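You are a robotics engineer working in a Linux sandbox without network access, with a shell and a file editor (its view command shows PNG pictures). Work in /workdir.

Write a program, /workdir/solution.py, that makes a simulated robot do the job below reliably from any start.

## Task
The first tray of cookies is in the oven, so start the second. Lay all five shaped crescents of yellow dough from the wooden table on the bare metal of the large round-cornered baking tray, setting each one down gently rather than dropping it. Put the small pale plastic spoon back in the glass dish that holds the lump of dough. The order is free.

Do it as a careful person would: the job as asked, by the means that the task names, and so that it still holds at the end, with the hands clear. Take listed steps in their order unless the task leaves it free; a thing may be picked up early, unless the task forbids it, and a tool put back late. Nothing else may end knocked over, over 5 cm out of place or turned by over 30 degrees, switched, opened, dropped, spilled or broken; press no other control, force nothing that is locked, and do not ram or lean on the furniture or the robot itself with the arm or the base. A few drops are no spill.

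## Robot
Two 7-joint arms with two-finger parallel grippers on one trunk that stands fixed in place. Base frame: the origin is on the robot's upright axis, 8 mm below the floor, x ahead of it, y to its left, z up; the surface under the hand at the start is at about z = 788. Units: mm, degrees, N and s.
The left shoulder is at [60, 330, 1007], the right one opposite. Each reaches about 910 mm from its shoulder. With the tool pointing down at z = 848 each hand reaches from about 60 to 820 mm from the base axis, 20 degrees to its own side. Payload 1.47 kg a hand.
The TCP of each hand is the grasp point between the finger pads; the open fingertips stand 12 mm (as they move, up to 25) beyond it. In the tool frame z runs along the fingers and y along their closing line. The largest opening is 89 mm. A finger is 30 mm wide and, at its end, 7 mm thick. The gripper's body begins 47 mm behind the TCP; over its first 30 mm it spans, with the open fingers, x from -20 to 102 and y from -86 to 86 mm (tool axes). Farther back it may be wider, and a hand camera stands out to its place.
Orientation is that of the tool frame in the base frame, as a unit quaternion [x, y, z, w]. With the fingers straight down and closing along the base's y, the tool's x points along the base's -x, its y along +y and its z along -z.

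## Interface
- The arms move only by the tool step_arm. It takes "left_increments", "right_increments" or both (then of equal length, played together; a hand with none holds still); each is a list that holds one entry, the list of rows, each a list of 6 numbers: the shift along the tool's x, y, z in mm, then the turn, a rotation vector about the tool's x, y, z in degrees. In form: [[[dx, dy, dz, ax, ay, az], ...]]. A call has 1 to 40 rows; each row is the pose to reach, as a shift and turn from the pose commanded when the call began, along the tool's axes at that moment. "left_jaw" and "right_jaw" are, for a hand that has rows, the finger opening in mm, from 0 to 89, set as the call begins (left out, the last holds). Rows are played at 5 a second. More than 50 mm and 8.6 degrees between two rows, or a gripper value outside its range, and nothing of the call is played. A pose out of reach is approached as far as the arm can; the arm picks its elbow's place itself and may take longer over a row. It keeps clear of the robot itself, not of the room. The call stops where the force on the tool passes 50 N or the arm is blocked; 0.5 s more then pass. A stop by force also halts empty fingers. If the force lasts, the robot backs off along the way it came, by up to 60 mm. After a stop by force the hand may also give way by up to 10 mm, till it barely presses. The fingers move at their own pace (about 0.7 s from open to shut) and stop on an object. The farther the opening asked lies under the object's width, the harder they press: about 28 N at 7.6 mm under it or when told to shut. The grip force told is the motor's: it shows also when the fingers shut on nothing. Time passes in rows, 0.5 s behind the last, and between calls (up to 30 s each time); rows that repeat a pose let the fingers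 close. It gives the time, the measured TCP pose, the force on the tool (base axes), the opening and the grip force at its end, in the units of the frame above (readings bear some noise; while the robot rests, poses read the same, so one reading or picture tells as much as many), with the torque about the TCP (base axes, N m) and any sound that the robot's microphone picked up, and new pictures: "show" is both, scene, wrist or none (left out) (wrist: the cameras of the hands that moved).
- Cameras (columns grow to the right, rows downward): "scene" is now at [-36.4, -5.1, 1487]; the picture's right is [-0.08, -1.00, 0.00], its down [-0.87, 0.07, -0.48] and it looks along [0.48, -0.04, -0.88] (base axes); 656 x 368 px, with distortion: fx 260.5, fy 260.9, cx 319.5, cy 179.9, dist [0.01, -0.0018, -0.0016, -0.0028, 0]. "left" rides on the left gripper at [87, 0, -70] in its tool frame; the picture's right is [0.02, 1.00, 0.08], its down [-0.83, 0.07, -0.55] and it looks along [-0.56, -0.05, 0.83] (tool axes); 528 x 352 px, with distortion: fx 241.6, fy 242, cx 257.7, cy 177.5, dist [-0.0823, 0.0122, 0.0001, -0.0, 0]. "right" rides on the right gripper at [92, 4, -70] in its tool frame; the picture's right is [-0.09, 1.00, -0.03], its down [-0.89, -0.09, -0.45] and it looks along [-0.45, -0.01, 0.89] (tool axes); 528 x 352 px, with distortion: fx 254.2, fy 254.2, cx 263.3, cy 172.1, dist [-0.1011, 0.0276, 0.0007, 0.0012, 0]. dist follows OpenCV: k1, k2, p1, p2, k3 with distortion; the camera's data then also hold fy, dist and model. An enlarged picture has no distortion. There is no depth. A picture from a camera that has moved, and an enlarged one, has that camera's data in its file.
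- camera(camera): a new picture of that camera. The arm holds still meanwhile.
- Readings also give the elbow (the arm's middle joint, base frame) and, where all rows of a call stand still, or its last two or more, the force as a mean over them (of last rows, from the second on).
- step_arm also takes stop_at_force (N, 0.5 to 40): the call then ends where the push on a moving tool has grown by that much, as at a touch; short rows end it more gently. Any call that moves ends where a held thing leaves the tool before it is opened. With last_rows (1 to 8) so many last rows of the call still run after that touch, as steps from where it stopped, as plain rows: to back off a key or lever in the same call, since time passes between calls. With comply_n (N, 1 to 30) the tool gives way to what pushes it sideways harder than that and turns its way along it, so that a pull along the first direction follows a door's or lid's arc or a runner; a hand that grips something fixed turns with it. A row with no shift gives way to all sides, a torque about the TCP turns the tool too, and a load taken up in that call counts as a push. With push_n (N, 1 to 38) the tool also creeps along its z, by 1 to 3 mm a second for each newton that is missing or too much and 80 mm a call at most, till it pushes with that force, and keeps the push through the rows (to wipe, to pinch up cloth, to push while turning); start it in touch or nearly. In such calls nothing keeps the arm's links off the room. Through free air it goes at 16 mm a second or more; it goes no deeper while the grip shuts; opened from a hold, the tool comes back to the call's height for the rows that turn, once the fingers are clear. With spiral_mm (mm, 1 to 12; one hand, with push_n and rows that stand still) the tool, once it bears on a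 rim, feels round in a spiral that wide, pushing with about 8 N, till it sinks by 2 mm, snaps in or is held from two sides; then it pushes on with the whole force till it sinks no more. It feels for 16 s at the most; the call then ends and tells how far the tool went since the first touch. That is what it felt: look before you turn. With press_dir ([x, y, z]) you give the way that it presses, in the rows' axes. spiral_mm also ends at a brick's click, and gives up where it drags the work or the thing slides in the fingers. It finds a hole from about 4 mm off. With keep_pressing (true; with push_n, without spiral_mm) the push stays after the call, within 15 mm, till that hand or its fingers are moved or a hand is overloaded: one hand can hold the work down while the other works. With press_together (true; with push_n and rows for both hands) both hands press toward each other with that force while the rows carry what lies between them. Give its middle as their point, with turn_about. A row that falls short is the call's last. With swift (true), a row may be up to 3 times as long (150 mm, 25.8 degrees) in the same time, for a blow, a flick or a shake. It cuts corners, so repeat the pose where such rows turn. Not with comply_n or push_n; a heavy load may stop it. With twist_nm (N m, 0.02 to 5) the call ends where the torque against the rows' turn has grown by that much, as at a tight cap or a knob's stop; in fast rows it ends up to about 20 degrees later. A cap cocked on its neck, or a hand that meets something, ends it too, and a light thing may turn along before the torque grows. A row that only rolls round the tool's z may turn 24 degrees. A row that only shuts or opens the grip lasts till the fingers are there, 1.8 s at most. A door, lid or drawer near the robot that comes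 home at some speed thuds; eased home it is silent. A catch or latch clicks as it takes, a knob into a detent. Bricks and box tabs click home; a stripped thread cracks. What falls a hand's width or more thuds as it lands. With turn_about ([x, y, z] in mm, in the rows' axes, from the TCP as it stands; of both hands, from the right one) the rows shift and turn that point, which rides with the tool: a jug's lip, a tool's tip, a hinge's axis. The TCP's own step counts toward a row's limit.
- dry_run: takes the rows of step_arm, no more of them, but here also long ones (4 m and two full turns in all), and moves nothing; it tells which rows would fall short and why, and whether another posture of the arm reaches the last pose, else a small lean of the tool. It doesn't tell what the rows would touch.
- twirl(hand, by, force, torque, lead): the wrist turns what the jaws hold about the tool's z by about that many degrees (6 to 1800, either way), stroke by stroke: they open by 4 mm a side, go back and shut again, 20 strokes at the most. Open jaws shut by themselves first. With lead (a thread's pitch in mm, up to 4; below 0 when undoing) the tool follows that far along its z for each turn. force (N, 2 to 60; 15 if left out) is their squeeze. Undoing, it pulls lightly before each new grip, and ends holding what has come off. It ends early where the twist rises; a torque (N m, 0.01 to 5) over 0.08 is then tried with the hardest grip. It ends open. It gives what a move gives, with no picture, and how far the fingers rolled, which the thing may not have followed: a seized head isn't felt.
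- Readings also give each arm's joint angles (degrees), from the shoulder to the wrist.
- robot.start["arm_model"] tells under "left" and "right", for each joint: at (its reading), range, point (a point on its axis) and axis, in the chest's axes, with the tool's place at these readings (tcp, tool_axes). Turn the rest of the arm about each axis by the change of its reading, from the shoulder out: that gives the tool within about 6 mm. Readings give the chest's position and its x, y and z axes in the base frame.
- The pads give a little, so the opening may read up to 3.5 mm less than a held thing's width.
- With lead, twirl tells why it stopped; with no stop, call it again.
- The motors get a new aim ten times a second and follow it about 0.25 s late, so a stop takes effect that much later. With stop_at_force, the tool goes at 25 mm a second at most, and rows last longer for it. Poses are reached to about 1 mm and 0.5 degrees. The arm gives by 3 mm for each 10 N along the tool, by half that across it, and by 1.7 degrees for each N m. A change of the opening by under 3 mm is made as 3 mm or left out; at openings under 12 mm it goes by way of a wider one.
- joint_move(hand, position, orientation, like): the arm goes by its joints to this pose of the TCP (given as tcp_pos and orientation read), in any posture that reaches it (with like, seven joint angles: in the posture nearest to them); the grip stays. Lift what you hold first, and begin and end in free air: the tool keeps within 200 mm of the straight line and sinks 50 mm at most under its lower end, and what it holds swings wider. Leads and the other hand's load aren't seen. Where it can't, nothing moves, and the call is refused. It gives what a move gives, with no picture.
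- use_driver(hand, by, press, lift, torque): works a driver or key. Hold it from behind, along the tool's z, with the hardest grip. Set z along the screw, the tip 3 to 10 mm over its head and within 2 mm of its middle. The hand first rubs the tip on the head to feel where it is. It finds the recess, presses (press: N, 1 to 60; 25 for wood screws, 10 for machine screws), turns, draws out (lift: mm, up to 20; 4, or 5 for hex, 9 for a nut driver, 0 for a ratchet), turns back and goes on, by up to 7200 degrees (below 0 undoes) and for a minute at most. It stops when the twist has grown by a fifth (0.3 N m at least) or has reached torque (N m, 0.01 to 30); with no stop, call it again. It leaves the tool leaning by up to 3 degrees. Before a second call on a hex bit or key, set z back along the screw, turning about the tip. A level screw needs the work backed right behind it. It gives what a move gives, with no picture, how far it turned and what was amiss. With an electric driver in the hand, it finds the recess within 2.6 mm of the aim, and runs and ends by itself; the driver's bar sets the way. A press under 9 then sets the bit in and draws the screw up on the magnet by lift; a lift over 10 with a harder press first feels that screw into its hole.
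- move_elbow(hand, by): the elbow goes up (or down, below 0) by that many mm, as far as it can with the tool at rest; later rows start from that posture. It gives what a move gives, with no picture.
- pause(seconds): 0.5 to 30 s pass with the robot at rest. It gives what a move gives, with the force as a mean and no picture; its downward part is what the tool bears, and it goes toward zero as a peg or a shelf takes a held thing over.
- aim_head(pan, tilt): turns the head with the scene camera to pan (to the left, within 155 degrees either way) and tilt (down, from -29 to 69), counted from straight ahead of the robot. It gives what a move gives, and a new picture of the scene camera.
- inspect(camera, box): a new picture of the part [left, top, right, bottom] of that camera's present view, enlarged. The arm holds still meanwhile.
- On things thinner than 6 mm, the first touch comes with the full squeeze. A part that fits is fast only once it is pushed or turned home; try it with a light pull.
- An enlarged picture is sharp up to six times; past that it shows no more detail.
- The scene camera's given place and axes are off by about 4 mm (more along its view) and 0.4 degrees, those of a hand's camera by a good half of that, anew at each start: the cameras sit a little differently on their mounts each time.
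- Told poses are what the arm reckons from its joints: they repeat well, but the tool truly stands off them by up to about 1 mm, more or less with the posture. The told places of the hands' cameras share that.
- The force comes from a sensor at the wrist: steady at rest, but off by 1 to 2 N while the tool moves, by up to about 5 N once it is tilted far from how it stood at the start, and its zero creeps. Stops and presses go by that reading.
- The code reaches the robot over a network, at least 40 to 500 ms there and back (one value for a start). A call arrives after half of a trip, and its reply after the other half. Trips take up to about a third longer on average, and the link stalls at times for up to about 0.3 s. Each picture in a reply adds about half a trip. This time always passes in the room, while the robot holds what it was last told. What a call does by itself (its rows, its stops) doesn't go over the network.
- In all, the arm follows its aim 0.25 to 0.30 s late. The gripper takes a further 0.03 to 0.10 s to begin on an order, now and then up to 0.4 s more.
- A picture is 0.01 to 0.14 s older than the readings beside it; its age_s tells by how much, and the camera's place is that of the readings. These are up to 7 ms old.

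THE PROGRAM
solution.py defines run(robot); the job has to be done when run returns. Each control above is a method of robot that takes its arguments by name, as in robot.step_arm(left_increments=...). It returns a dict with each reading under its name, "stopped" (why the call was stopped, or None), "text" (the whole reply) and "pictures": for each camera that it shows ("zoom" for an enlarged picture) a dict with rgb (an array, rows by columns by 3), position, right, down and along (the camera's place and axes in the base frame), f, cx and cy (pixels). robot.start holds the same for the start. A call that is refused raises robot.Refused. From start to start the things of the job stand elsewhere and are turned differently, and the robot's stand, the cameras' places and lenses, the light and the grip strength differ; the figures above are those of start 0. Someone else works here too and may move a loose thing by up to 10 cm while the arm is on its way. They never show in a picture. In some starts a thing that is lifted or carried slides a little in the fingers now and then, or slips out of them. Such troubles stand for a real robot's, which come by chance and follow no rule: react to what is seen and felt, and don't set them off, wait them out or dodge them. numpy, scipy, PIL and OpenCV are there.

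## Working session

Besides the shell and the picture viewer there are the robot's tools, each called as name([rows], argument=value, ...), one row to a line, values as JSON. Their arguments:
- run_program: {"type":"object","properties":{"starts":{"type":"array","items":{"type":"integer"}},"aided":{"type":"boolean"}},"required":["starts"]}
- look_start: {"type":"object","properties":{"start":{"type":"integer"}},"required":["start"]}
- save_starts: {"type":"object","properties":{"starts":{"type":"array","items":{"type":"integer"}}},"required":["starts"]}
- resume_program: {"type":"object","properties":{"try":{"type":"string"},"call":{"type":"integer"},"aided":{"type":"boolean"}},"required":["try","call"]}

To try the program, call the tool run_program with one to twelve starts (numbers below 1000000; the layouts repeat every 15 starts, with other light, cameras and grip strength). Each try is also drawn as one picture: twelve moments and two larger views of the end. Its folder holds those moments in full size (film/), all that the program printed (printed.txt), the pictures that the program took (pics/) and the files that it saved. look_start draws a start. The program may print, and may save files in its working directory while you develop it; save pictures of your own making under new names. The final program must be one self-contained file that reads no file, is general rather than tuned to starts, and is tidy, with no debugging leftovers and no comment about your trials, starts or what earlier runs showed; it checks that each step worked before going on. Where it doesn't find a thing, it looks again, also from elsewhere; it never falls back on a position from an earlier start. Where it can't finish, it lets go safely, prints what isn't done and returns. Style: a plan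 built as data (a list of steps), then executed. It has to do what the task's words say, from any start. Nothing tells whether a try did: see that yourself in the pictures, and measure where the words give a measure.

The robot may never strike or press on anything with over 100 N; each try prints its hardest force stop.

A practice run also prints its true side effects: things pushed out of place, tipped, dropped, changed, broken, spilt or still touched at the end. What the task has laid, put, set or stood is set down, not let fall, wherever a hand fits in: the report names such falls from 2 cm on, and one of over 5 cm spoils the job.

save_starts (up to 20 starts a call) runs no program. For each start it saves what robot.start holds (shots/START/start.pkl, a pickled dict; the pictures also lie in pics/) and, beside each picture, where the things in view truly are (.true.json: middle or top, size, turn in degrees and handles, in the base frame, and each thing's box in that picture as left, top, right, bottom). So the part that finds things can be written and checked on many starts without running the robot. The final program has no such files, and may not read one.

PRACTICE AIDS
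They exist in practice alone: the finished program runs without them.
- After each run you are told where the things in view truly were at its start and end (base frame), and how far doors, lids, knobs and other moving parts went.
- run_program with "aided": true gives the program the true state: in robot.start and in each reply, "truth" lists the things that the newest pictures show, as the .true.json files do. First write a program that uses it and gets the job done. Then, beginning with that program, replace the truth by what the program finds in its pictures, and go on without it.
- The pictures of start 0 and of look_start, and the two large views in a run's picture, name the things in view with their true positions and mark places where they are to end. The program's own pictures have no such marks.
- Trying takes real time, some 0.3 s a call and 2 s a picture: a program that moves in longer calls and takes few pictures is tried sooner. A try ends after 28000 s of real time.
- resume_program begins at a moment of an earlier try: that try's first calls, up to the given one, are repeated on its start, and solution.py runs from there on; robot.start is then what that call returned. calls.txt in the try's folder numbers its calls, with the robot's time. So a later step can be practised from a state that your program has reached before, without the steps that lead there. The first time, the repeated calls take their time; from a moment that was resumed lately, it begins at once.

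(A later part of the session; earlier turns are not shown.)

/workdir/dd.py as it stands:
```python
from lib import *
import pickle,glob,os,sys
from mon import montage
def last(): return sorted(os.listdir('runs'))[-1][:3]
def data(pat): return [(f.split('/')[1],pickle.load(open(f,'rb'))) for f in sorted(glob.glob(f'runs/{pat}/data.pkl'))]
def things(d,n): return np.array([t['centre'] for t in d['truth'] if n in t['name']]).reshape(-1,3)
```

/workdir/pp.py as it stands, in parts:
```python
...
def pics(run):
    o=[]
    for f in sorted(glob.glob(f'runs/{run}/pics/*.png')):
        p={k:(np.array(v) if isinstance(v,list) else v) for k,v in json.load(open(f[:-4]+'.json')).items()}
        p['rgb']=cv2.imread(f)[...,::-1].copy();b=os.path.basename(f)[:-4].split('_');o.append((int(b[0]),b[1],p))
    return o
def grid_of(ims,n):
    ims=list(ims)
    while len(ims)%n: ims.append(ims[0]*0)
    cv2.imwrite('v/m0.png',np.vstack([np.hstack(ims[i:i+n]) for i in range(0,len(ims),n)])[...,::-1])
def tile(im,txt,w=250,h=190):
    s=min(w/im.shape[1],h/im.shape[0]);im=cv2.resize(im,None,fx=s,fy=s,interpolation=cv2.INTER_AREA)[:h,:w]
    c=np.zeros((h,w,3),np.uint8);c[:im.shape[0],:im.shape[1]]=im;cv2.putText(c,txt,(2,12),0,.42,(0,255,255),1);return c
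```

```bash
cd /workdir && ls && ls runs | tail -20 && cat runs/044_start726/printed.txt | head -50 && ls runs/044_start726 runs/044_start726/pics | head -80
```

```text
an.py
build.sh
cfg.py
dbg.py
dd.py
e30.py
e31.py
e32.py
e33.py
ed.py
ex1.py
ex10.py
ex11.py
ex12.py
ex13.py
ex14.py
ex15.py
ex16.py
ex17.py
ex18.py
ex19.py
ex2.py
ex20.py
ex21.py
ex22.py
ex23.py
ex3.py
ex4.py
ex5.py
ex6.py
ex7.py
ex8.py
ex9.py
exlib.py
exvis.py
final_a.py
final_b.py
lg.sh
lib.py
lib_old.py
mon.py
narrow.pkl
pairs.pkl
pics
pp.py
res.py
runs
shots
show6.sh
solution.py
spoons.pkl
spy.py
src
src_limb
src_v21
src_v36
start0
t1.py
t10.py
t11.py
t12.py
t2.py
t20.py
t21.py
t22.py
t23.py
t24.py
t25.py
t26.py
t27.py
t28.py
t29.py
t3.py
t30.py
t31.py
t32.py
t33.py
t34.py
t35.py
t36.py
t37.py
t38.py
t39.py
t4.py
t40.py
t41.py
t42.py
t43.py
t44.py
t45.py
t46.py
t47.py
t48.py
t49.py
t5.py
t6.py
t7.py
t8.py
t9.py
tr.py
v
039_start418
040_start13
040_start271828
040_start418
040_start666673
041_start418
042_start418
043_start418
044_start1209
044_start1504
044_start1620
044_start1801
044_start1922
044_start48013
044_start52014
044_start523
044_start6113
044_start7048
044_start726
044_start908
lay crescent 2 on the tray: the left hand didn't get to [ 477. -116.]: it fell short
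lay crescent 5 on the tray: the crescent isn't where it was pushed to
lay crescent 5 on the tray: no crescent was found on the table
lay crescent 5 on the tray: no crescent was found on the table
lay crescent 5 on the tray: no crescent was found on the table
lay crescent 5 on the tray: no crescent was found on the table
lay crescent 5 on the tray: no crescent was found on the table
lay crescent 5 on the tray: no crescent was found on the table
lay crescent 5 on the tray: no crescent was found on the table
lay crescent 5 on the tray: no crescent was found on the table
lay crescent 5 on the tray: no crescent was found on the table
lay crescent 5 on the tray: no crescent was found on the table
lay crescent 5 on the tray: no crescent was found on the table
Not done: lay crescent 5 on the tray; see that the crescents lie flat
runs/044_start726:
calls.txt
film
film.png
pics
printed.txt
solution.py

runs/044_start726/pics:
000_left.json
000_left.png
000_right.json
000_right.png
000_scene.json
000_scene.png
005_scene.json
005_scene.png
014_left.json
014_left.png
017_zoom.json
017_zoom.png
019_zoom.json
019_zoom.png
022_zoom.json
022_zoom.png
024_left.json
024_left.png
027_left.json
027_left.png
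029_left.json
029_left.png
032_zoom.json
032_zoom.png
034_zoom.json
034_zoom.png
043_zoom.json
043_zoom.png
046_left.json
046_left.png
048_left.json
048_left.png
057_left.json
057_left.png
059_left.json
059_left.png
062_left.json
062_left.png
064_left.json
064_left.png
066_left.json
066_left.png
069_left.json
069_left.png
071_zoom.json
071_zoom.png
074_zoom.json
074_zoom.png
083_zoom.json
083_zoom.png
086_left.json
086_left.png
088_left.json
088_left.png
104_left.json
104_left.png
107_left.json
107_left.png
109_left.json
109_left.png
112_left.json
112_left.png
114_left.json
114_left.png
116_zoom.json
116_zoom.png
119_zoom.json
119_zoom.png
127_zoom.json
127_zoom.png
129_left.json
```

```bash
cd /workdir && wc -l src/*.py && cat src/d_job.py
```

```text
   70 src/a_head.py
  181 src/b_hand.py
  252 src/c_see.py
  466 src/d_job.py
  969 total


# ---------------------------------------------------------------- the job

@dataclass
class Grip:
    """Where the fingers come down: their middle, the heading along their pads, and their opening."""
    centre: np.ndarray
    heading: float
    opening: float

    @property
    def footprint(self):
        size = PAD_WIDTH, self.opening + 2 * FINGER
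        return self.centre + (grid(0.5, 0.125).reshape(-1, 2) * size) @ axes(self.heading).T


def grip_on(crescent, turn=0, shift=0):
    """The fingers round a crescent. Unturned, they meet its two flanks and spare the horns, which would cling."""
    heading = crescent.heading + 85 + turn
    across = (crescent.outline - crescent.centre) @ unit(heading + 90)
    middle = crescent.centre + axes(heading) @ [shift, (across.min() + across.max()) / 2]
    return Grip(middle, heading, np.ptp(across) + PLAY)


class Job:
    """What is known of the table, and the actions and checks from which the plan is made."""

    def __init__(self, robot):
        self.robot = robot
        self.left, self.right = Hand(robot, "left"), Hand(robot, "right")
        self.table = TABLE_HEIGHT
        self.tray = self.dish = self.spoon = None
        self.dish_picture = None            # the dish as it was last seen from above
        self.dough_level = None             # what is yellower than this on the tray is dough
        self.crescent = None                # the chosen crescent
        self.laid = []                      # the places of the crescents on the tray
        self.neighbours = []                # the places of all crescents but the chosen one
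        self.bare = []                      # places where a close look showed no crescent
        self.doubted = []                   # places from which the dish has seemed to be gone
        self.taken_from = {}                # for a hand that holds something, the way to put it back

    # Moves that all steps share.

    def view(self, hand, x, y, height, tilt=0.0):
        hand.aim_down(at([x, y], self.table + height), tilt)
        return hand.look()

    def go(self, hand, xy, height, yaw=None, lean=None, **options):
        if not hand.move(at(xy, self.table + height), yaw, lean, **options):
            why = hand.reading["stopped"] or "it fell short"
            if "left the tool" in why:
                self.let_go(hand)
            raise Trouble(f"the {hand.side} hand didn't get to {np.round(xy[:2])}: {why}")

    def hover(self, hand, xy, yaw=None, **options):
        self.go(hand, xy, HOVER, yaw, hand.lean_for(at(xy, self.table + HOVER)), **options)

    def touch(self, hand, xy, lowest, highest):
        """Feel for a surface expected between two heights over the table, and stay just off it."""
        self.go(hand, xy, highest, stride=8, stop_at_force=TOUCH_FORCE)
        z = hand.feel_down(xy, self.table + lowest)
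        if z is None:
            raise Trouble(f"the {hand.side} hand felt nothing under it")
        hand.move(at(xy, z + 0.8))
        return z

    def let_go(self, hand):
        hand.set_jaw(hand.opening + 13)
        self.taken_from.pop(hand, None)
        hand.move(at(hand.tip, max(self.table + CARRY, hand.tip[2] + 15)), stride=5)

    def withdraw(self):
        """Set down what is held, and take both hands up and out of the head's view."""
        for hand, (x, y, height) in ((self.right, RIGHT_VIEWS[0]), (self.left, LEFT_VIEWS[0])):
            if hand in self.taken_from:
                above, yaw, lean = self.taken_from[hand]
                hand.move(at(hand.tip, above[2]), stride=10)
                hand.move(above, yaw, lean, stride=25)
                hand.feel_down(hand.tip, self.table - 4)
                self.let_go(hand)
            if hand.tip[2] < self.table + 130:
                inward_by = 50 * unit(heading_of(hand.shoulder - hand.tip))
                hand.move(at(hand.tip, max(self.table + HOVER, hand.tip[2])), stride=10)
                hand.move(at(hand.tip[:2] + inward_by, self.table + 140))
            hand.aim_down(at([x, y], self.table + height))

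    # The tray.

    def view_tray(self, tilt):
        return self.view(self.left, *self.tray.place(10, 100), 500, tilt)

    def tray_pictures(self):
        if self.tray:   # the far end has to be in view: it is the one with wood beyond it
            yield self.view_tray(tilt=6)
        yield self.robot.aim_head(pan=-8, tilt=55)["pictures"]["scene"]
        for view in LEFT_VIEWS:
            yield self.view(self.left, *view)

    def tray_floor(self, picture):
        return Flat(picture, at(self.tray.centre, self.table + TRAY_FLOOR + CRESCENT_WAIST), 360, 1.5)

    def note_laid(self, floor):
        places = [patch.mean(axis=0) for patch in floor.patches(self.dough_level, 200, 1000)]
        self.laid += [xy for xy in places if beyond_tray(*self.tray.local(xy)) < -15 and not is_near(xy, self.laid, 22)]

    def find_tray(self):
        """Find the tray, and the crescents that lie on its floor."""
        for picture in self.tray_pictures():
            tray = tray_in(picture, self.table)
            if tray.score > 0.12:
                self.tray, self.laid = tray, []
                floor = self.tray_floor(picture)
                self.dough_level = np.median(floor.yellow[beyond_tray(*tray.local(floor.xy).T).T < -25]) + 0.22
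                self.note_laid(floor)
                return
        raise Trouble("the tray wasn't found")

    def is_on_tray(self, xy):
        return beyond_tray(*self.tray.local(xy[:2])) < 0

    def count_laid(self):
        self.find_tray()
        if len(self.laid) < CRESCENTS:      # the fingers hide some of the near end, unless the camera tilts back
            self.note_laid(self.tray_floor(self.view_tray(tilt=-25)))
        return len(self.laid)

    def free_slots(self):
        """The free places on the tray, those in easy reach first."""
        slots = [xy for slot in SLOTS if not is_near(xy := self.tray.place(*slot), self.laid, 50)]
        return sorted(slots, key=lambda xy: np.linalg.norm(self.left.lean_for(at(xy, self.table + HOVER))))

    def feel_table_height(self):
        spot = self.free_slots()[0]
        self.go(self.left, spot, 70, 0.0, self.left.lean_for(at(spot, self.table + 70)), jaw=25)
        self.table = self.touch(self.left, spot, -35, 25) - TRAY_FLOOR
        self.go(self.left, spot, HOVER)

    # The crescents.

    def close_up(self, xy, within):
        """An enlarged picture of where a crescent may lie, and that point."""
        point = at(xy, self.table + TRAY_FLOOR * self.is_on_tray(xy) + CRESCENT_WAIST)
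        return self.left.look_at(point, max(within + 28, 46)), point

    def trace(self, xy, within):
        return crescent_in(*self.close_up(xy, within), within, on_wood=not self.is_on_tray(xy))

    def trace_from_above(self, xy, within=18):
        tilt = np.interp(distance(xy, self.left.shoulder), [350, 600], [-16, 0])
        self.left.aim_down(at(xy, self.table + 340), tilt)
        return self.trace(xy, within)

    def trace_pushed(self, heading, by):
        """Find the chosen crescent again after a push."""
        self.crescent = self.trace_from_above(self.crescent.centre + by * unit(heading), 30)
        if self.crescent.score < LIKELY:
            raise Trouble("the crescent isn't where it was pushed to")

    def crescent_shift(self):
        """How far the chosen crescent seems to lie from where it was traced."""
        seen = trace_crescent(*self.close_up(self.crescent.centre, 18), 18, [self.crescent.outline], range(-30, 31, 5))
        if seen.score < LIKELY or abs(seen.heading) > 15:
            raise Trouble("the crescent no longer lies as it did")
        return seen.centre - self.crescent.centre

    def out_of_reach(self, xy):
        """By how much a place is too far off for the left hand's fingers to stand upright."""
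        return max(distance(xy, self.left.shoulder) - UPRIGHT_REACH, 0)

    def choose_crescent(self):
        """Find a crescent that isn't laid yet: the first sure one, or else the likeliest of all views."""
        missing = max(CRESCENTS - len(self.laid), 1)
        best = LIKELY
        for view in LEFT_VIEWS:
            places = [xy for xy in likely_crescents(self.view(self.left, *view), view, self.table)
                      if not is_near(xy, self.laid, 25) and self.out_of_reach(xy) < 130]
            places.sort(key=lambda xy: is_near(xy, self.bare, 15))
            # Far ones come last, so that no other is in their way when they are drawn near.
            places[:missing] = sorted(places[:missing], key=self.out_of_reach)
            for xy in places[:missing + 3]:
                crescent = self.trace_from_above(xy)
                if crescent.score > best:
                    self.crescent, best = crescent, crescent.score
                    self.neighbours = [other for other in places[:missing] if other is not xy] + self.laid
                if crescent.score > SURE:
                    return
                if crescent.score < LIKELY:
                    self.bare.append(xy)
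        if best == LIKELY:
            raise Trouble("no crescent was found on the table")

    def true_up_camera(self):
        """Seen from opposite yaws, a crescent seems to shift by twice the camera's error."""
        hand = self.left
        shifts = []
        for yaw in (-90, 90):
            self.hover(hand, self.crescent.centre, yaw, jaw=55)
            shifts.append(self.crescent_shift())
        if distance(*shifts) > 18:
            raise Trouble("the crescent moved between two looks")
        hand.camera_error += at((shifts[1] - shifts[0]) / 2, 0) @ hand.frame

    def lack_of_room(self, grip, neighbours=()):
        """By how much the fingers come too near to the tray's rim or to other crescents."""
        gaps = [np.linalg.norm(grip.footprint - xy, axis=1).min() - 14 for xy in neighbours]
        gaps.append(abs(beyond_tray(*self.tray.local(grip.footprint).T) + 10).min() - 10)
        return max(3 - min(gaps), 0)

    def reach_for(self, grip):
        """Bring the fingers over their place at the crescent, by a close look. Gives that place."""
        hand = self.left
        self.hover(hand, self.crescent.centre, hand.yaw_along(grip.heading, grip.centre), jaw=55)
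        xy = grip.centre + self.crescent_shift()
        self.hover(hand, xy, jaw=grip.opening)
        return xy

    def go_over_bare_metal(self, places, room):
        """Stop short of each place till one is seen to have so much room about it, then go over that."""
        hand = self.left
        for xy in places:
            outward = heading_of(xy - hand.shoulder[:2])
            lean = hand.lean_for(at(xy, self.table + HOVER))
            self.go(hand, xy - (1.4 * room + 24) * unit(outward), CARRY, outward, lean, stride=25)
            floor = Flat(hand.look(), at(xy, self.table + TRAY_FLOOR + CRESCENT_WAIST), room, 1.0)
            if not floor.patches(self.dough_level, 40, np.inf):
                self.go(hand, xy, CARRY, stride=25)
                return
        raise Trouble("no bare place was seen on the tray")

    def dough_at_fingers(self, within):
        """The patches of dough that show about the fingertips, each as its place from these."""
        point = self.left.tip - CRESCENT_WAIST * self.left.frame[:, 2]
        flat = Flat(self.left.look(), point, within, 0.5)
        return [patch.mean(axis=0) - point[:2] for patch in flat.patches(self.dough_level, 60, np.inf)]

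    def dough_clings(self):
        """Whether dough keeps its place at the fingers while these move over the tray."""
        places = [self.tray.place(*place) for place in BACKDROPS]
        lean = self.left.lean_for(at(places[0], self.table + HOVER))
        seen = []
        for xy in places:
            self.go(self.left, xy, CARRY, 0.0, lean, jaw=35, stride=25)
            seen = [patch for patch in self.dough_at_fingers(48) if not seen or is_near(patch, seen, 4)]
            if not seen:
                return False
        return True

    def clean_fingers(self):
        """A crescent may cling to a finger. Look for it before the hand rises, and wipe it off on the tray."""
        hand = self.left
        for turn in 2 * (90, -90, 0, 180):
            if not self.dough_clings():
                return
            self.go_over_bare_metal([self.tray.place(*place) for place in WIPING_PLACES], 55)
            z = self.touch(hand, hand.tip, TRAY_FLOOR - 6, TRAY_FLOOR + 20)
            hand.move(at(hand.tip[:2] + 25 * unit(hand.yaw + turn), z + 1), stride=5, stop_at_force=2 * TOUCH_FORCE)
            hand.move(at(hand.tip, self.table + CARRY), stride=8)
        raise Trouble("dough still clings to the fingers")

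    def nudge(self, fingers, heading, travel, height=1.5):
        """Set the fingers down by the crescent and push it a little way, as long as nothing resists."""
        hand, xy = self.left, self.reach_for(fingers)
        z = self.touch(hand, xy, -5, 24) + height
        for part in (0, travel):
            hand.move(at(xy + part * unit(heading), z), stride=5, stop_at_force=2 * TOUCH_FORCE)
        back = hand.tip[:2] - 9 * unit(heading)
        for level in (z, z + 2, self.table + CARRY):    # in stages, since a move ends where the dough comes away
            hand.move(at(back, level), stride=5)
        self.go(hand, back, CARRY, lean=hand.lean_for(hand.tip))
        self.clean_fingers()

    def lay_flat(self):
        """Tip over a crescent that stands on edge, with a stroke that passes over it once it lies."""
        crescent = self.crescent
        if crescent.on_edge and not self.lack_of_room(Grip(crescent.centre, crescent.heading, 50)):
            heading = max((crescent.heading + 90, crescent.heading - 90),
                          key=lambda heading: unit(heading) @ (self.tray.centre - crescent.centre))
            self.nudge(Grip(crescent.centre - 24 * unit(heading), heading + 90, 2), heading, 45, 15)
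            self.trace_pushed(heading, 22)

    def draw_from_rim(self):
        """Make room for the fingers at a crescent that lies near the tray's rim."""
        crescent = self.crescent
        if self.lack_of_room(grip_on(crescent)):
            away = max(self.tray.heading + np.arange(0, 360, 90),
                       key=lambda heading: abs(beyond_tray(*self.tray.local(crescent.centre + unit(heading)))))
            cages = [grip_on(crescent, away - crescent.heading + turn, shift)
                     for turn, shift in product((5, -20, 30, -40, 50), (0, -6, 6))]
            cage = min(cages, key=lambda grip: self.lack_of_room(grip, self.neighbours))
            if self.lack_of_room(cage, self.neighbours) < 4:
                self.nudge(cage, away, 25)
                self.trace_pushed(away, 18)

    def draw_near(self):
        """Draw a far crescent to where the hand can take it without leaning."""
        crescent = self.crescent
        too_far = self.out_of_reach(crescent.centre)
        if too_far:
            home = heading_of(self.left.shoulder[:2] - crescent.centre)
            behind = ((crescent.centre - crescent.outline) @ unit(home)).max() + PAD_WIDTH / 2 + 7
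            hollow = unit(crescent.heading + 90 - home)
            # Pushed by its horns, it would roll over: where these face the fingers, go between them.
            aside, opening = (10 * hollow[1], 2) if hollow[0] < -0.8 else (0, 13)
            self.nudge(Grip(crescent.centre + axes(home) @ [-behind, aside], home, opening), home, too_far + 25)
            self.trace_pushed(home, too_far + 15)

    def take_crescent(self):
        hand = self.left
        grips = [(abs(turn) / 10 + abs(shift) / 4, grip_on(self.crescent, turn, shift))
                 for turn, shift in product(range(-90, 90, 10), (0, -4, 4, -8, 8))]
        _, grip = min(grips, key=lambda pair: pair[0] + 2 * self.lack_of_room(pair[1], self.neighbours))
        xy = self.reach_for(grip)
        self.touch(hand, xy, -5, 18)
        width = grip.opening - PLAY
        hand.set_jaw(max(width - np.interp(width, WIDTHS, SQUEEZES), LEAST_OPENING))
        self.taken_from[hand] = at(xy, self.table + CARRY), hand.yaw, hand.lean
        self.go(hand, xy, CARRY, stride=8)
        if self.trace(self.crescent.centre, within=10).score > SURE:
            self.let_go(hand)
            raise Trouble("the crescent has stayed on the table")

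    def bring_crescent_over_tray(self):
        self.go_over_bare_metal(self.free_slots(), 26)

    def lay_crescent(self):
        hand = self.left
        if not self.dough_at_fingers(14):
            self.let_go(hand)
            raise Trouble("the crescent was lost on the way")
        self.touch(hand, hand.tip, TRAY_FLOOR - 6, TRAY_FLOOR + 12)
        self.let_go(hand)

    def all_lie_flat(self):
        """Look closely at the crescents on the tray. One that stands on edge becomes the chosen one."""
        self.count_laid()
        for xy in self.laid:
            self.crescent = self.trace_from_above(xy)
            if self.crescent.score > LIKELY and self.crescent.on_edge:
                return False
        return True

    # The spoon.

    def find_dish(self):
        for view in RIGHT_VIEWS:
            dish = best_of(dishes_in(self.view(self.right, *view), view, self.table))
            if dish.score > 0.42:
                self.dish = dish
                return
        raise Trouble("the glass dish wasn't found")

    def spoon_is_in_dish(self):
        self.withdraw()
        self.find_dish()
        self.right.aim_down(at(self.dish.centre - [50, 0], self.table + 420))
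        self.dish_picture = self.right.look_at(at(self.dish.centre, self.table + DISH_HEIGHT), DISH_RADIUS + 25)
        # Glare on the glass is somewhat like a spoon, so one that hasn't been handled yet has to fit surely.
        return spoon_within(self.dish, self.dish_picture, self.table).score > (LIKELY if self.spoon else SURE)

    def find_spoon(self):
        hand = self.right
        for view in RIGHT_VIEWS:
            flat = Flat(self.view(hand, *view), at(view, self.table + SPOON_WAIST), 400, 2.5)
            spoon = best_of(spoon_near(guess, hand.look_at(at(guess.centre, self.table), 100), self.table)
                            for guess in spoons_in(flat, np.arange(0, 360, 4))
                            if distance(guess.centre, self.dish.centre) > 0.7 * DISH_RADIUS)
            if spoon.score > LIKELY:
                self.spoon = spoon
                return
        raise Trouble("the spoon wasn't found")

    def check_spoon_is_held(self):
        if not 5.5 < self.right.opening < 30:
            self.let_go(self.right)
            raise Trouble("the spoon isn't between the fingers")

    def take_spoon(self):
        hand, guess = self.right, self.spoon
        self.hover(hand, guess.centre, hand.yaw_along(guess.heading, guess.centre))
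        picture = hand.look()
        spoon = spoon_near(guess, picture, self.table)
        if spoon.score < 0.45:
            raise Trouble("the spoon no longer lies as it did")
        # At the table's edge the fingers close a little toward the wood, so as not to push the spoon off.
        flat = Flat(picture, at(spoon.centre, self.table), 30, 2.0)
        wood = flat.yellow > 0.6 * np.percentile(flat.yellow, 90)
        inland = flat.xy[wood].mean(axis=0) - spoon.centre
        xy = spoon.centre + 0.2 * inland
        self.hover(hand, xy, hand.yaw + (spoon.heading - guess.heading + 90) % 180 - 90, jaw=30)
        self.touch(hand, xy, -6, 14)
        hand.set_jaw(3)
        self.taken_from[hand] = at(xy + 2 * inland, self.table + HOVER), hand.yaw, hand.lean
        hand.move(at(xy + 2 * inland, self.table + HOVER), stride=12)
        self.check_spoon_is_held()

    def bring_spoon_over_dish(self):
        """Go over the dish's free side and see that it is still there. No place is doubted twice."""
        hand, xy = self.right, self.dish.place(48, 0)
        self.hover(hand, xy, hand.yaw_along(self.dish.heading + 90, xy), stride=25)
        self.check_spoon_is_held()
        found_again = is_near(self.dish.centre, self.doubted, 15)
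        if not found_again and not dish_has_stayed(self.dish, self.dish_picture, hand.look(), self.table):
            self.doubted.append(self.dish.centre)
            raise Trouble("the dish no longer stands where it did")

    def lay_spoon(self):
        self.touch(self.right, self.right.tip, 2, DISH_HEIGHT - 3)
        self.let_go(self.right)


# ---------------------------------------------------------------- the plan

@dataclass
class Step:
    name: str
    actions: list                       # each raises Trouble where it sees that it hasn't worked
    check: Optional[Callable] = None    # a look at the outcome; a step without one is done by its actions
    needs: tuple = ()
    tries: int = 6
    done: bool = False


def make_plan(job):
    height = Step("find the tray and feel how high it stands", [job.withdraw, job.find_tray, job.feel_table_height])
    camera = Step("true up the left hand's camera", [job.choose_crescent, job.true_up_camera], needs=(height,))
    crescents = []
    for number in range(1, CRESCENTS + 1):
        crescents.append(Step(f"lay crescent {number} on the tray",
                              [job.choose_crescent, job.draw_near, job.lay_flat, job.draw_from_rim, job.take_crescent,
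                               job.bring_crescent_over_tray, job.lay_crescent, job.clean_fingers],
                              lambda number=number: job.count_laid() >= number, needs=(height, *crescents)))
    flat = Step("see that the crescents lie flat", [job.lay_flat], job.all_lie_flat, needs=tuple(crescents), tries=2)
    spoon = Step("put the spoon in the glass dish",
                 [job.find_spoon, job.take_spoon, job.bring_spoon_over_dish, job.lay_spoon],
                 job.spoon_is_in_dish, needs=(height,))
    return [height, camera, *crescents, flat, spoon]


def carry_out(step, job):
    """Work at a step till it is seen to be done. Tells whether it is."""
    for _ in range(step.tries):
        try:
            if step.check() if step.check else step.done:
                return True
            for action in step.actions:
                action()
            if step.check and not step.check():
                raise Trouble("a look shows that it isn't done yet")
            return True
        except (Trouble, job.robot.Refused) as trouble:
            print(f"{step.name}: {trouble}")
            with suppress(job.robot.Refused):
                job.withdraw()
    return False


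def run(robot):
    job = Job(robot)
    plan = make_plan(job)
    # The second pass sees that all still holds, and takes up what was left.
    for step in plan + plan:
        step.done = all(needed.done for needed in step.needs) and carry_out(step, job)
    job.withdraw()
    left_undone = [step.name for step in plan if not step.done]
    print("Not done: " + "; ".join(left_undone) if left_undone else "All done.")
```

```bash
cd /workdir && cat src/a_head.py src/b_hand.py; cat pp.py t47.py t48.py ex22.py
```

```text
"""Lay the five dough crescents on the baking tray and put the spoon back in the glass dish.

Things are found in pictures that are laid flat on the table's plane, by their outlines and by how
yellow they are: dough most, then wood, then glass over wood, and metal or plastic least. Heights are
found by touch. The left hand moves the crescents and the right hand the spoon; each carries low and
opens only once it has touched down. Units are mm, degrees and N, in the base frame.
"""
from contextlib import suppress
from dataclasses import dataclass
from itertools import product
from typing import Callable, Optional

import cv2
import numpy as np
from scipy.ndimage import gaussian_filter1d, maximum_filter
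from scipy.signal import resample
from scipy.spatial.transform import Rotation

# The robot.
SHOULDERS = {"left": np.array([60.0, 330.0, 1007.0]), "right": np.array([60.0, -330.0, 1007.0])}
STRETCH = 640.0         # shoulder to wrist, with the arm nearly straight
WRIST_ASIDE = 76.0      # the wrist's distance from the tool's axis
WRIST_BEHIND = 273.0    # the wrist's distance behind the fingertips
UPRIGHT_REACH = 712.0   # shoulder to fingertips on the table, level, with the fingers about upright
TIP = 25.5              # the nearly shut fingertips stand this far beyond the TCP
PAD_WIDTH = 30.0
FINGER = 10.0           # a finger's thickness a little above its tip
WIDE_OPEN = 89.0
TOUCH_FORCE = 3.5

# The things, roughly.
TABLE_MIDDLE = np.array([560.0, -100.0])
TABLE_HEIGHT = 785.0
TRAY_LENGTH, TRAY_WIDTH, TRAY_HEIGHT, TRAY_FLOOR = 600.0, 400.0, 30.0, 3.0
DISH_RADIUS, DISH_HEIGHT, LUMP_HEIGHT = 114.0, 43.0, 28.0
CRESCENTS = 5
CRESCENT_WAIST, SPOON_WAIST = 6.0, 4.0      # the heights at which they are widest

# Outlines, anticlockwise: a crescent as shaped, one that a grip has bent, one on edge, and half a spoon.
CRESCENT = resample(np.array([
    (13.8, 11.6), (9.0, 9.7), (3.0, 7.2), (-4.0, 5.4), (-9.0, 8.2), (-13.5, 11.6), (-16.2, 7.0), (-15.0, 0.0),
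    (-12.5, -6.3), (-7.0, -10.3), (0.0, -11.5), (7.0, -9.6), (12.5, -5.2), (15.5, 0.5), (16.3, 7.0)]), 60)
BENT = resample(np.array([
    (11.2, 11.5), (7.5, 9.0), (2.5, 6.0), (-3.0, 4.0), (-6.0, 7.0), (-8.4, 11.3), (-11.5, 6.5), (-13.3, 0.0),
    (-12.3, -6.5), (-7.5, -11.3), (-0.5, -12.8), (6.5, -10.8), (11.5, -5.5), (13.3, 0.5), (13.2, 6.5)]), 60)
OVAL = resample(np.array([(14.5, 0.0), (0.0, 7.0), (-14.5, 0.0), (0.0, -7.0)]), 60)
LYING = (0.93 * CRESCENT, CRESCENT, 1.07 * CRESCENT, CRESCENT * [1.1, 0.93], BENT[::-1] * [-1, 1],
         BENT * [1.1, 1], BENT, BENT * [0.87, 1.06], BENT * [0.76, 1.14])
ON_EDGE = (OVAL, OVAL * [1, 1.25])
SPOON_SIDE = np.array([(66, 2), (62, 7), (55, 11.5), (46, 13.5), (37, 11), (30, 6), (24, 3.7),
                       (0, 4.7), (-30, 6), (-64, 8), (-66, 5)])
LIKELY, SURE = 0.7, 0.83    # how well an outline has to fit

# Where the hands' cameras look from, in turn: x, y and the height over the table.
LEFT_VIEWS = [(560, 270, 450), (400, 300, 340), (720, 260, 320), (450, 100, 400), (560, 430, 360)]
RIGHT_VIEWS = [(560, -450, 480), (370, -490, 430), (700, -450, 430), (400, -280, 450), (480, -680, 450)]

# Places on the tray, along and across it.
SLOTS = [(along, across) for across in (60, -10) for along in (95, 30, -35, -100, -165)]
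BACKDROPS = [(-80, -90), (-105, -90)]       # against which the fingers are looked at
WIPING_PLACES = [(-140, -105), (-30, -105)]

# The handling.
HOVER = 55.0            # heights of the fingertips over the table
CARRY = 41.0
PLAY = 13.0             # the fingers come down this much wider than a crescent
WIDTHS = (25.0, 31.0)   # of a crescent that is bent already, and of one as shaped
SQUEEZES = (3.0, 8.0)   # how much each of these gives before it is held
LEAST_OPENING = 12.5


class Trouble(Exception):
    """A step has not worked as it should."""


# ---------------------------------------------------------------- geometry

def unit(heading):
    return np.array([np.cos(np.radians(heading)), np.sin(np.radians(heading))])


def heading_of(vector):
    return float(np.degrees(np.arctan2(vector[1], vector[0])))


def axes(heading):
    """The columns are the directions along and across a heading."""
    return np.column_stack([unit(heading), unit(heading + 90)])


def at(xy, z):
    return np.array([xy[0], xy[1], z], float)


def distance(a, b):
    return float(np.hypot(a[0] - b[0], a[1] - b[1]))


def is_near(xy, places, within):
    return any(distance(xy, place) < within for place in places)


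def tool_axes(yaw, lean):
    """Fingers down with the camera toward yaw, then leant by the level vector lean."""
    leaning = Rotation.from_rotvec([lean[1], -lean[0], 0.0], degrees=True)
    return (leaning * Rotation.from_euler("xz", [180.0, yaw], degrees=True)).as_matrix()


def project(picture, points):
    """The pixels at which points of the base frame appear."""
    rays = np.asarray(points, float) - picture["position"]
    depth = np.maximum(rays @ picture["along"], 1.0)
    x = np.clip(rays @ picture["right"] / depth, -2.0, 2.0)
    y = np.clip(rays @ picture["down"] / depth, -1.5, 1.5)
    k1, k2, p1, p2, k3 = picture.get("dist", np.zeros(5))
    r2 = x * x + y * y
    gain = 1 + r2 * (k1 + r2 * (k2 + r2 * k3))
    u = x * gain + 2 * p1 * x * y + p2 * (r2 + 2 * x * x)
    v = y * gain + 2 * p2 * x * y + p1 * (r2 + 2 * y * y)
    return np.stack([picture["f"] * u + picture["cx"],
                     picture.get("fy", picture["f"]) * v + picture["cy"]], axis=-1)


# ---------------------------------------------------------------- the hands

class Hand:
    """One arm with its camera. A pose is the fingertips' place, a yaw and a lean."""

    def __init__(self, robot, side):
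        self.robot, self.side = robot, side
        self.shoulder = SHOULDERS[side]
        self.tcp, self.frame = self._measured(robot.start)
        # The yaw is counted on from the side on which the last joint has room to turn.
        roll = robot.start[side + "_joint angles"][6] * robot.start["arm_model"][side]["axis"][6][2]
        self.yaw = roll + (heading_of(self.frame[:, 0]) - roll + 180) % 360 - 180
        # The camera's data in the tool's axes, from the fingertips.
        picture = robot.start["pictures"][side]
        self.camera = {**picture, **{name: picture[name] @ self.frame for name in ("right", "down", "along")},
                       "position": (picture["position"] - self.tip) @ self.frame}
        self.camera_error = np.zeros(3)
        self.camera_lean = -heading_of(self.camera["along"][[2, 0]])    # so leant, it looks straight down
        self.reading = robot.start

    def _measured(self, reply):
        return (np.array(reply[self.side + "_tcp_pos"], float),
                Rotation.from_quat(reply[self.side + "_orientation"]).as_matrix())

    @property
    def tip(self):
        return self.tcp + TIP * self.frame[:, 2]

    @property
    def lean(self):
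        fingers = self.frame[:, 2]
        return np.degrees(np.arccos(min(1.0, -fingers[2]))) * unit(heading_of(fingers))

    @property
    def opening(self):
        return self.reading[self.side + "_width"]

    def lean_for(self, tip):
        """The least outward lean with which the fingertips reach a place."""
        out = np.asarray(tip) - self.shoulder
        for angle in np.arange(0.0, 30.0, 0.5):
            cos, sin = unit(angle)
            wrist = (np.hypot(out[0], out[1]) - WRIST_BEHIND * sin - WRIST_ASIDE * cos,
                     out[2] + WRIST_BEHIND * cos - WRIST_ASIDE * sin)
            if np.hypot(*wrist) <= STRETCH:
                break
        return angle * unit(heading_of(out))

    def yaw_along(self, heading, place):
        """The one of the two yaws along a line that has the camera away from the shoulder."""
        outward = heading_of(np.asarray(place)[:2] - self.shoulder[:2])
        return outward + (heading - outward + 90) % 180 - 90

    def _rows(self, tip, yaw, lean, stride):
        turn = np.hypot(yaw - self.yaw, np.linalg.norm(lean - self.lean))
        count = int(np.clip(np.ceil(max(np.linalg.norm(tip - self.tip) / stride, turn / 7.5)), 1, 40))
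        rows = []
        for part in np.arange(1, count + 1) / count:
            frame = tool_axes(self.yaw + part * (yaw - self.yaw), self.lean + part * (lean - self.lean))
            tcp = self.tip + part * (tip - self.tip) - TIP * frame[:, 2]
            turn = Rotation.from_matrix(self.frame.T @ frame).as_rotvec(degrees=True)
            rows.append([*(self.frame.T @ (tcp - self.tcp)).tolist(), *turn.tolist()])
        return rows

    def _play(self, rows, yaw, **options):
        """Play rows and keep track of the pose. Tells whether the last row was reached."""
        self.reading = self.robot.step_arm(**{self.side + "_increments": [rows]}, **options)
        aim = self.tcp + self.frame @ rows[-1][:3]
        aim_frame = self.frame @ Rotation.from_rotvec(rows[-1][3:], degrees=True).as_matrix()
        tcp, frame = self._measured(self.reading)
        twist = Rotation.from_matrix(frame @ aim_frame.T).as_rotvec(degrees=True)
        reached = not self.reading["stopped"] and np.linalg.norm(tcp - aim) < 5 and np.linalg.norm(twist) < 3
        # Readings scatter about the commanded pose, so they only nudge the reckoning.
        trust = 0.3 if reached else 1.0
        self.tcp = aim + trust * (tcp - aim)
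        self.frame = Rotation.from_rotvec(trust * twist, degrees=True).as_matrix() @ aim_frame
        self.yaw = yaw - heading_of(tool_axes(yaw, self.lean).T @ self.frame[:, 0])
        return reached

    def move(self, tip, yaw=None, lean=None, jaw=None, stride=40.0, **options):
        """Go straight to a pose; what is left out stays. Tells whether the hand got there."""
        yaw = self.yaw if yaw is None else yaw
        lean = self.lean if lean is None else np.asarray(lean, float)
        if jaw is not None:
            options[self.side + "_jaw"] = float(jaw)
        return self._play(self._rows(np.asarray(tip, float), yaw, lean, stride), yaw, **options)

    def set_jaw(self, opening):
        self._play([[0.0] * 6], self.yaw, **{self.side + "_jaw": float(opening)})

    def feel_down(self, xy, lowest):
        """Sink slowly till something is touched. Gives the fingertips' height there, or None."""
        self.move(at(xy, lowest), stride=1.5, stop_at_force=TOUCH_FORCE)
        return self.tip[2] if self.reading["stopped"] else None

    def _corrected(self, picture):
        return {**picture, "position": picture["position"] - self.frame @ self.camera_error}

    def look(self):
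        """The picture from where the hand stands."""
        return self._corrected(self.robot.camera(camera=self.side)["pictures"][self.side])

    def look_at(self, point, radius):
        """An enlarged picture of the surroundings of a point."""
        size = np.array(self.camera["rgb"].shape[1::-1])
        ring = np.array([point + at(radius * unit(angle), 0) for angle in range(0, 360, 30)])
        pixels = project(self.camera, (ring - self.tip) @ self.frame)
        low = np.clip(pixels.min(axis=0), 0, size - 24)
        high = np.clip(pixels.max(axis=0), low + 24, size)
        reply = self.robot.inspect(camera=self.side, box=[int(v) for v in (*low, *high)])
        return self._corrected(reply["pictures"]["zoom"])

    def aim_down(self, place, tilt=0.0):
        """Bring the camera to a place in free air, looking down or, by tilt, a little ahead."""
        lean = [self.camera_lean + tilt, 0.0]
        self.move(place - tool_axes(0.0, lean) @ self.camera["position"], 0.0, lean, WIDE_OPEN)
        self._unwind()

    def _unwind(self):
        """The upper arm twists little by little, which would run the shoulder into its stop."""
        joints = self.reading[self.side + "_joint angles"]
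        if abs(joints[2]) > 35:
            with suppress(self.robot.Refused):
                self.reading = self.robot.joint_move(
                    hand=self.side, position=self.tcp.tolist(),
                    orientation=Rotation.from_matrix(self.frame).as_quat().tolist(),
                    like=[joints[0] + joints[2], joints[1], 0.0, joints[3], 0.0, *joints[5:]])
                self.tcp, self.frame = self._measured(self.reading)
from dd import *
import json
def pics(run):
    o=[]
    for f in sorted(glob.glob(f'runs/{run}/pics/*.png')):
        p={k:(np.array(v) if isinstance(v,list) else v) for k,v in json.load(open(f[:-4]+'.json')).items()}
        p['rgb']=cv2.imread(f)[...,::-1].copy();b=os.path.basename(f)[:-4].split('_');o.append((int(b[0]),b[1],p))
    return o
def grid_of(ims,n):
    ims=list(ims)
    while len(ims)%n: ims.append(ims[0]*0)
    cv2.imwrite('v/m0.png',np.vstack([np.hstack(ims[i:i+n]) for i in range(0,len(ims),n)])[...,::-1])
def tile(im,txt,w=250,h=190):
    s=min(w/im.shape[1],h/im.shape[0]);im=cv2.resize(im,None,fx=s,fy=s,interpolation=cv2.INTER_AREA)[:h,:w]
    c=np.zeros((h,w,3),np.uint8);c[:im.shape[0],:im.shape[1]]=im;cv2.putText(c,txt,(2,12),0,.42,(0,255,255),1);return c
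import sys,glob,numpy as np,cv2
from pp import *
T=[]
for r in sorted(glob.glob('runs/'+sys.argv[1]),key=lambda r:int(r.split('start')[1])):
    P=[x for x in pics(r[5:]) if x[1]=='zoom']
    L=[p for n,c,p in P if p['position'][1]>-260][-5:];R=[p for n,c,p in P if p['position'][1]<-260][-1]
    for p in L:
        h,w=p['rgb'].shape[:2];k=int(min(h,w)*.28);T.append(tile(p['rgb'][h//2-k:h//2+k,w//2-k:w//2+k],r.split('start')[1],125,125))
    T.append(tile(R['rgb'],'',125,125))
grid_of(T,12)
import sys
from pp import *
T=[]
for r,a,b in (('037_start418',200,250),):
    for n,c,p in pics(r):
        if a<=n<=b and p['position'][1]>-260: T.append(tile(p['rgb'],f"{r[-3:]} {n} z{p['position'][2]:.0f}",300,200))
print(len(T));grid_of(T,5)
def run(robot):
    robot=Spy(robot);J=robot.job=Job(robot);L=J.left
    try:
        J.withdraw();J.find_tray();J.feel_table_height();J.choose_crescent();J.true_up_camera()
        J.view(L,*LEFT_VIEWS[0])
        for xy in sorted([np.array(t['centre'][:2]) for t in robot.truth if 'cres' in t['name'] and distance(t['centre'],L.shoulder)>UPRIGHT_REACH],key=lambda c:distance(c,L.shoulder)):
          try:
            robot.tag='before';J.crescent=c=J.trace_from_above(xy);robot.tag=None
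            print('far',round(distance(xy,L.shoulder)-UPRIGHT_REACH),'hollow',round((c.heading+90-heading_of(xy-L.shoulder[:2])+180)%360-180))
            J.draw_near();robot.D[-1]['tag']='after';c=J.crescent;print('  now',round(distance(c.centre,L.shoulder)-UPRIGHT_REACH),c.on_edge,round(c.score,2))
          except Trouble as t: print(str(t)[:110]);robot.D[-1]['tag']='trouble';J.withdraw()
    except Exception: print(traceback.format_exc()[-300:])
    pickle.dump([d for d in robot.D if d['tag']],open('data.pkl','wb'))
    robot.aim_head(pan=120,tilt=-20)
    for h in (L,J.right): h.move(h.shoulder+[500,0,250],0,[30,0]);h.move(h.shoulder+[650,0,450],0,[110,0])
    L.look()
```

```bash
cd /workdir && wc -l runs/044_start726/calls.txt; head -3 runs/044_start726/calls.txt | cut -c1-300; ls runs/044_start726/pics | grep png | tr '\n' ' '
```

```text
884 runs/044_start726/calls.txt
1 5.8 s step_arm
2 11.4 s step_arm
3 12.6 s aim_head
000_left.png 000_right.png 000_scene.png 005_scene.png 014_left.png 017_zoom.png 019_zoom.png 022_zoom.png 024_left.png 027_left.png 029_left.png 032_zoom.png 034_zoom.png 043_zoom.png 046_left.png 048_left.png 057_left.png 059_left.png 062_left.png 064_left.png 066_left.png 069_left.png 071_zoom.png 074_zoom.png 083_zoom.png 086_left.png 088_left.png 104_left.png 107_left.png 109_left.png 112_left.png 114_left.png 116_zoom.png 119_zoom.png 127_zoom.png 129_left.png 131_left.png 139_left.png 141_left.png 145_left.png 147_left.png 149_left.png 151_left.png 154_zoom.png 156_zoom.png 170_left.png 172_zoom.png 174_zoom.png 182_zoom.png 184_left.png 186_left.png 194_left.png 196_left.png 198_left.png 201_left.png 203_left.png 205_left.png 207_zoom.png 209_zoom.png 223_left.png 225_zoom.png 229_left.png 231_left.png 233_left.png 236_zoom.png 238_zoom.png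 240_zoom.png 242_zoom.png 244_left.png 246_zoom.png 249_zoom.png 252_zoom.png 254_zoom.png 257_left.png 260_zoom.png 262_zoom.png 264_zoom.png 266_left.png 268_zoom.png 270_zoom.png 273_zoom.png 276_zoom.png 279_left.png 282_zoom.png 284_zoom.png 286_zoom.png 288_zoom.png 292_left.png 294_left.png 297_left.png 299_zoom.png 301_zoom.png 303_zoom.png 305_zoom.png 307_left.png 309_zoom.png 312_zoom.png 314_zoom.png 316_zoom.png 318_left.png 320_zoom.png 322_zoom.png 324_zoom.png 327_zoom.png 329_left.png 331_zoom.png 333_zoom.png 335_zoom.png 337_zoom.png 340_left.png 343_zoom.png 345_zoom.png 347_zoom.png 349_zoom.png 354_left.png 356_left.png 358_left.png 361_zoom.png 363_zoom.png 365_zoom.png 367_zoom.png 369_left.png 371_zoom.png 373_zoom.png 375_zoom.png 377_zoom.png 380_left.png 382_zoom.png 384_zoom.png 386_zoom.png 388_left.png 390_zoom.png 392_zoom.png 395_zoom.png 397_zoom.png 400_left.png 402_zoom.png 404_zoom.png 406_zoom.png 408_zoom.png 413_left.png 415_left.png 417_left.png 419_zoom.png 422_zoom.png 424_zoom.png 426_zoom.png 428_left.png 431_zoom.png 433_zoom.png 435_zoom.png 437_zoom.png 440_left.png 442_zoom.png 445_zoom.png 447_left.png 449_zoom.png 451_zoom.png 453_zoom.png 455_zoom.png 457_left.png 459_zoom.png 461_zoom.png 463_zoom.png 466_zoom.png 470_left.png 472_left.png 474_left.png 476_zoom.png 478_zoom.png 480_zoom.png 482_zoom.png 484_left.png 487_zoom.png 489_zoom.png 493_zoom.png 496_zoom.png 498_left.png 500_zoom.png 502_zoom.png 504_zoom.png 506_zoom.png 508_left.png 510_zoom.png 512_zoom.png 514_zoom.png 517_zoom.png 519_left.png 521_zoom.png 523_zoom.png 525_zoom.png 527_zoom.png 533_right.png 535_zoom.png 537_right.png 538_zoom.png 539_zoom.png 542_right.png 550_right.png 562_right.png 564_zoom.png 566_left.png 569_left.png 571_left.png 573_left.png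 575_left.png 577_left.png 579_left.png 581_left.png 583_left.png 585_left.png 587_left.png 589_zoom.png 591_zoom.png 593_zoom.png 595_zoom.png 597_left.png 599_zoom.png 602_zoom.png 605_zoom.png 607_zoom.png 609_left.png 611_zoom.png 613_zoom.png 615_zoom.png 617_zoom.png 619_left.png 621_zoom.png 623_zoom.png 625_zoom.png 628_zoom.png 630_left.png 632_zoom.png 635_zoom.png 637_zoom.png 640_zoom.png 644_left.png 646_left.png 648_left.png 650_zoom.png 652_zoom.png 654_zoom.png 656_zoom.png 658_left.png 661_zoom.png 663_zoom.png 666_zoom.png 668_zoom.png 670_left.png 672_zoom.png 674_zoom.png 676_zoom.png 678_zoom.png 680_left.png 682_zoom.png 684_zoom.png 686_zoom.png 688_zoom.png 691_left.png 693_zoom.png 695_zoom.png 697_zoom.png 700_zoom.png 704_left.png 707_left.png 709_left.png 711_zoom.png 713_zoom.png 715_zoom.png 717_zoom.png 719_left.png 721_zoom.png 723_zoom.png 725_zoom.png 727_zoom.png 729_left.png 731_zoom.png 733_zoom.png 736_zoom.png 738_left.png 740_zoom.png 742_zoom.png 744_zoom.png 746_zoom.png 749_left.png 751_zoom.png 753_zoom.png 755_zoom.png 757_zoom.png 761_left.png 763_left.png 765_left.png 767_zoom.png 769_zoom.png 771_zoom.png 773_zoom.png 775_left.png 779_zoom.png 781_zoom.png 783_zoom.png 785_zoom.png 787_left.png 789_zoom.png 791_zoom.png 793_zoom.png 795_left.png 797_zoom.png 799_zoom.png 801_zoom.png 803_zoom.png 805_left.png 807_zoom.png 809_zoom.png 811_zoom.png 813_zoom.png 818_left.png 820_left.png 822_left.png 824_zoom.png 826_zoom.png 828_zoom.png 830_zoom.png 832_left.png 835_zoom.png 838_zoom.png 840_zoom.png 843_zoom.png 845_left.png 847_zoom.png 849_zoom.png 851_zoom.png 853_zoom.png 855_left.png 858_zoom.png 860_zoom.png 862_zoom.png 864_zoom.png 867_left.png 869_zoom.png 871_zoom.png 873_zoom.png 875_zoom.png 879_left.png 882_left.png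 884_left.png 886_zoom.png 888_zoom.png 890_zoom.png 892_zoom.png 894_left.png 896_zoom.png 898_zoom.png 900_zoom.png 904_zoom.png 906_left.png 908_zoom.png 910_zoom.png 912_zoom.png 914_zoom.png 916_left.png 918_zoom.png 920_zoom.png 923_zoom.png 926_zoom.png 929_left.png 931_zoom.png 933_zoom.png 935_zoom.png 937_zoom.png 943_right.png 946_zoom.png 
```

```bash
cd /workdir && cat > t50.py <<'E'
import sys
from pp import *
T=[]
r=sys.argv[1];ns=[int(x) for x in sys.argv[2:]]
for n,c,p in pics(r):
    if n in ns: T.append(tile(p['rgb'],f"{n} z{p['position'][2]:.0f}",400,270))
grid_of(T,3)
E
python t50.py 044_start726 151 154 156 170 172 205 207 209 223 225 229 233; sed -n 185,215p runs/044_start726/calls.txt
```

```text
185 314.3 s step_arm
186 315.5 s step_arm
187 320.7 s step_arm
188 320.8 s camera
189 324.4 s step_arm
190 324.5 s inspect
191 326.6 s step_arm
192 328.6 s step_arm
193 330.4 s step_arm
194 330.6 s camera
195 332.7 s step_arm
196 333.0 s camera
197 334.9 s step_arm
198 335.0 s camera
199 338.2 s step_arm
200 338.4 s inspect
201 341.1 s step_arm
202 341.3 s inspect
203 345.7 s step_arm
204 345.8 s inspect
205 348.8 s step_arm
206 348.9 s inspect
207 351.9 s step_arm
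208 352.0 s camera
209 355.2 s step_arm
210 355.4 s inspect
211 359.8 s step_arm
212 359.9 s inspect
213 365.2 s step_arm
214 367.4 s joint_move
215 367.5 s inspect
```

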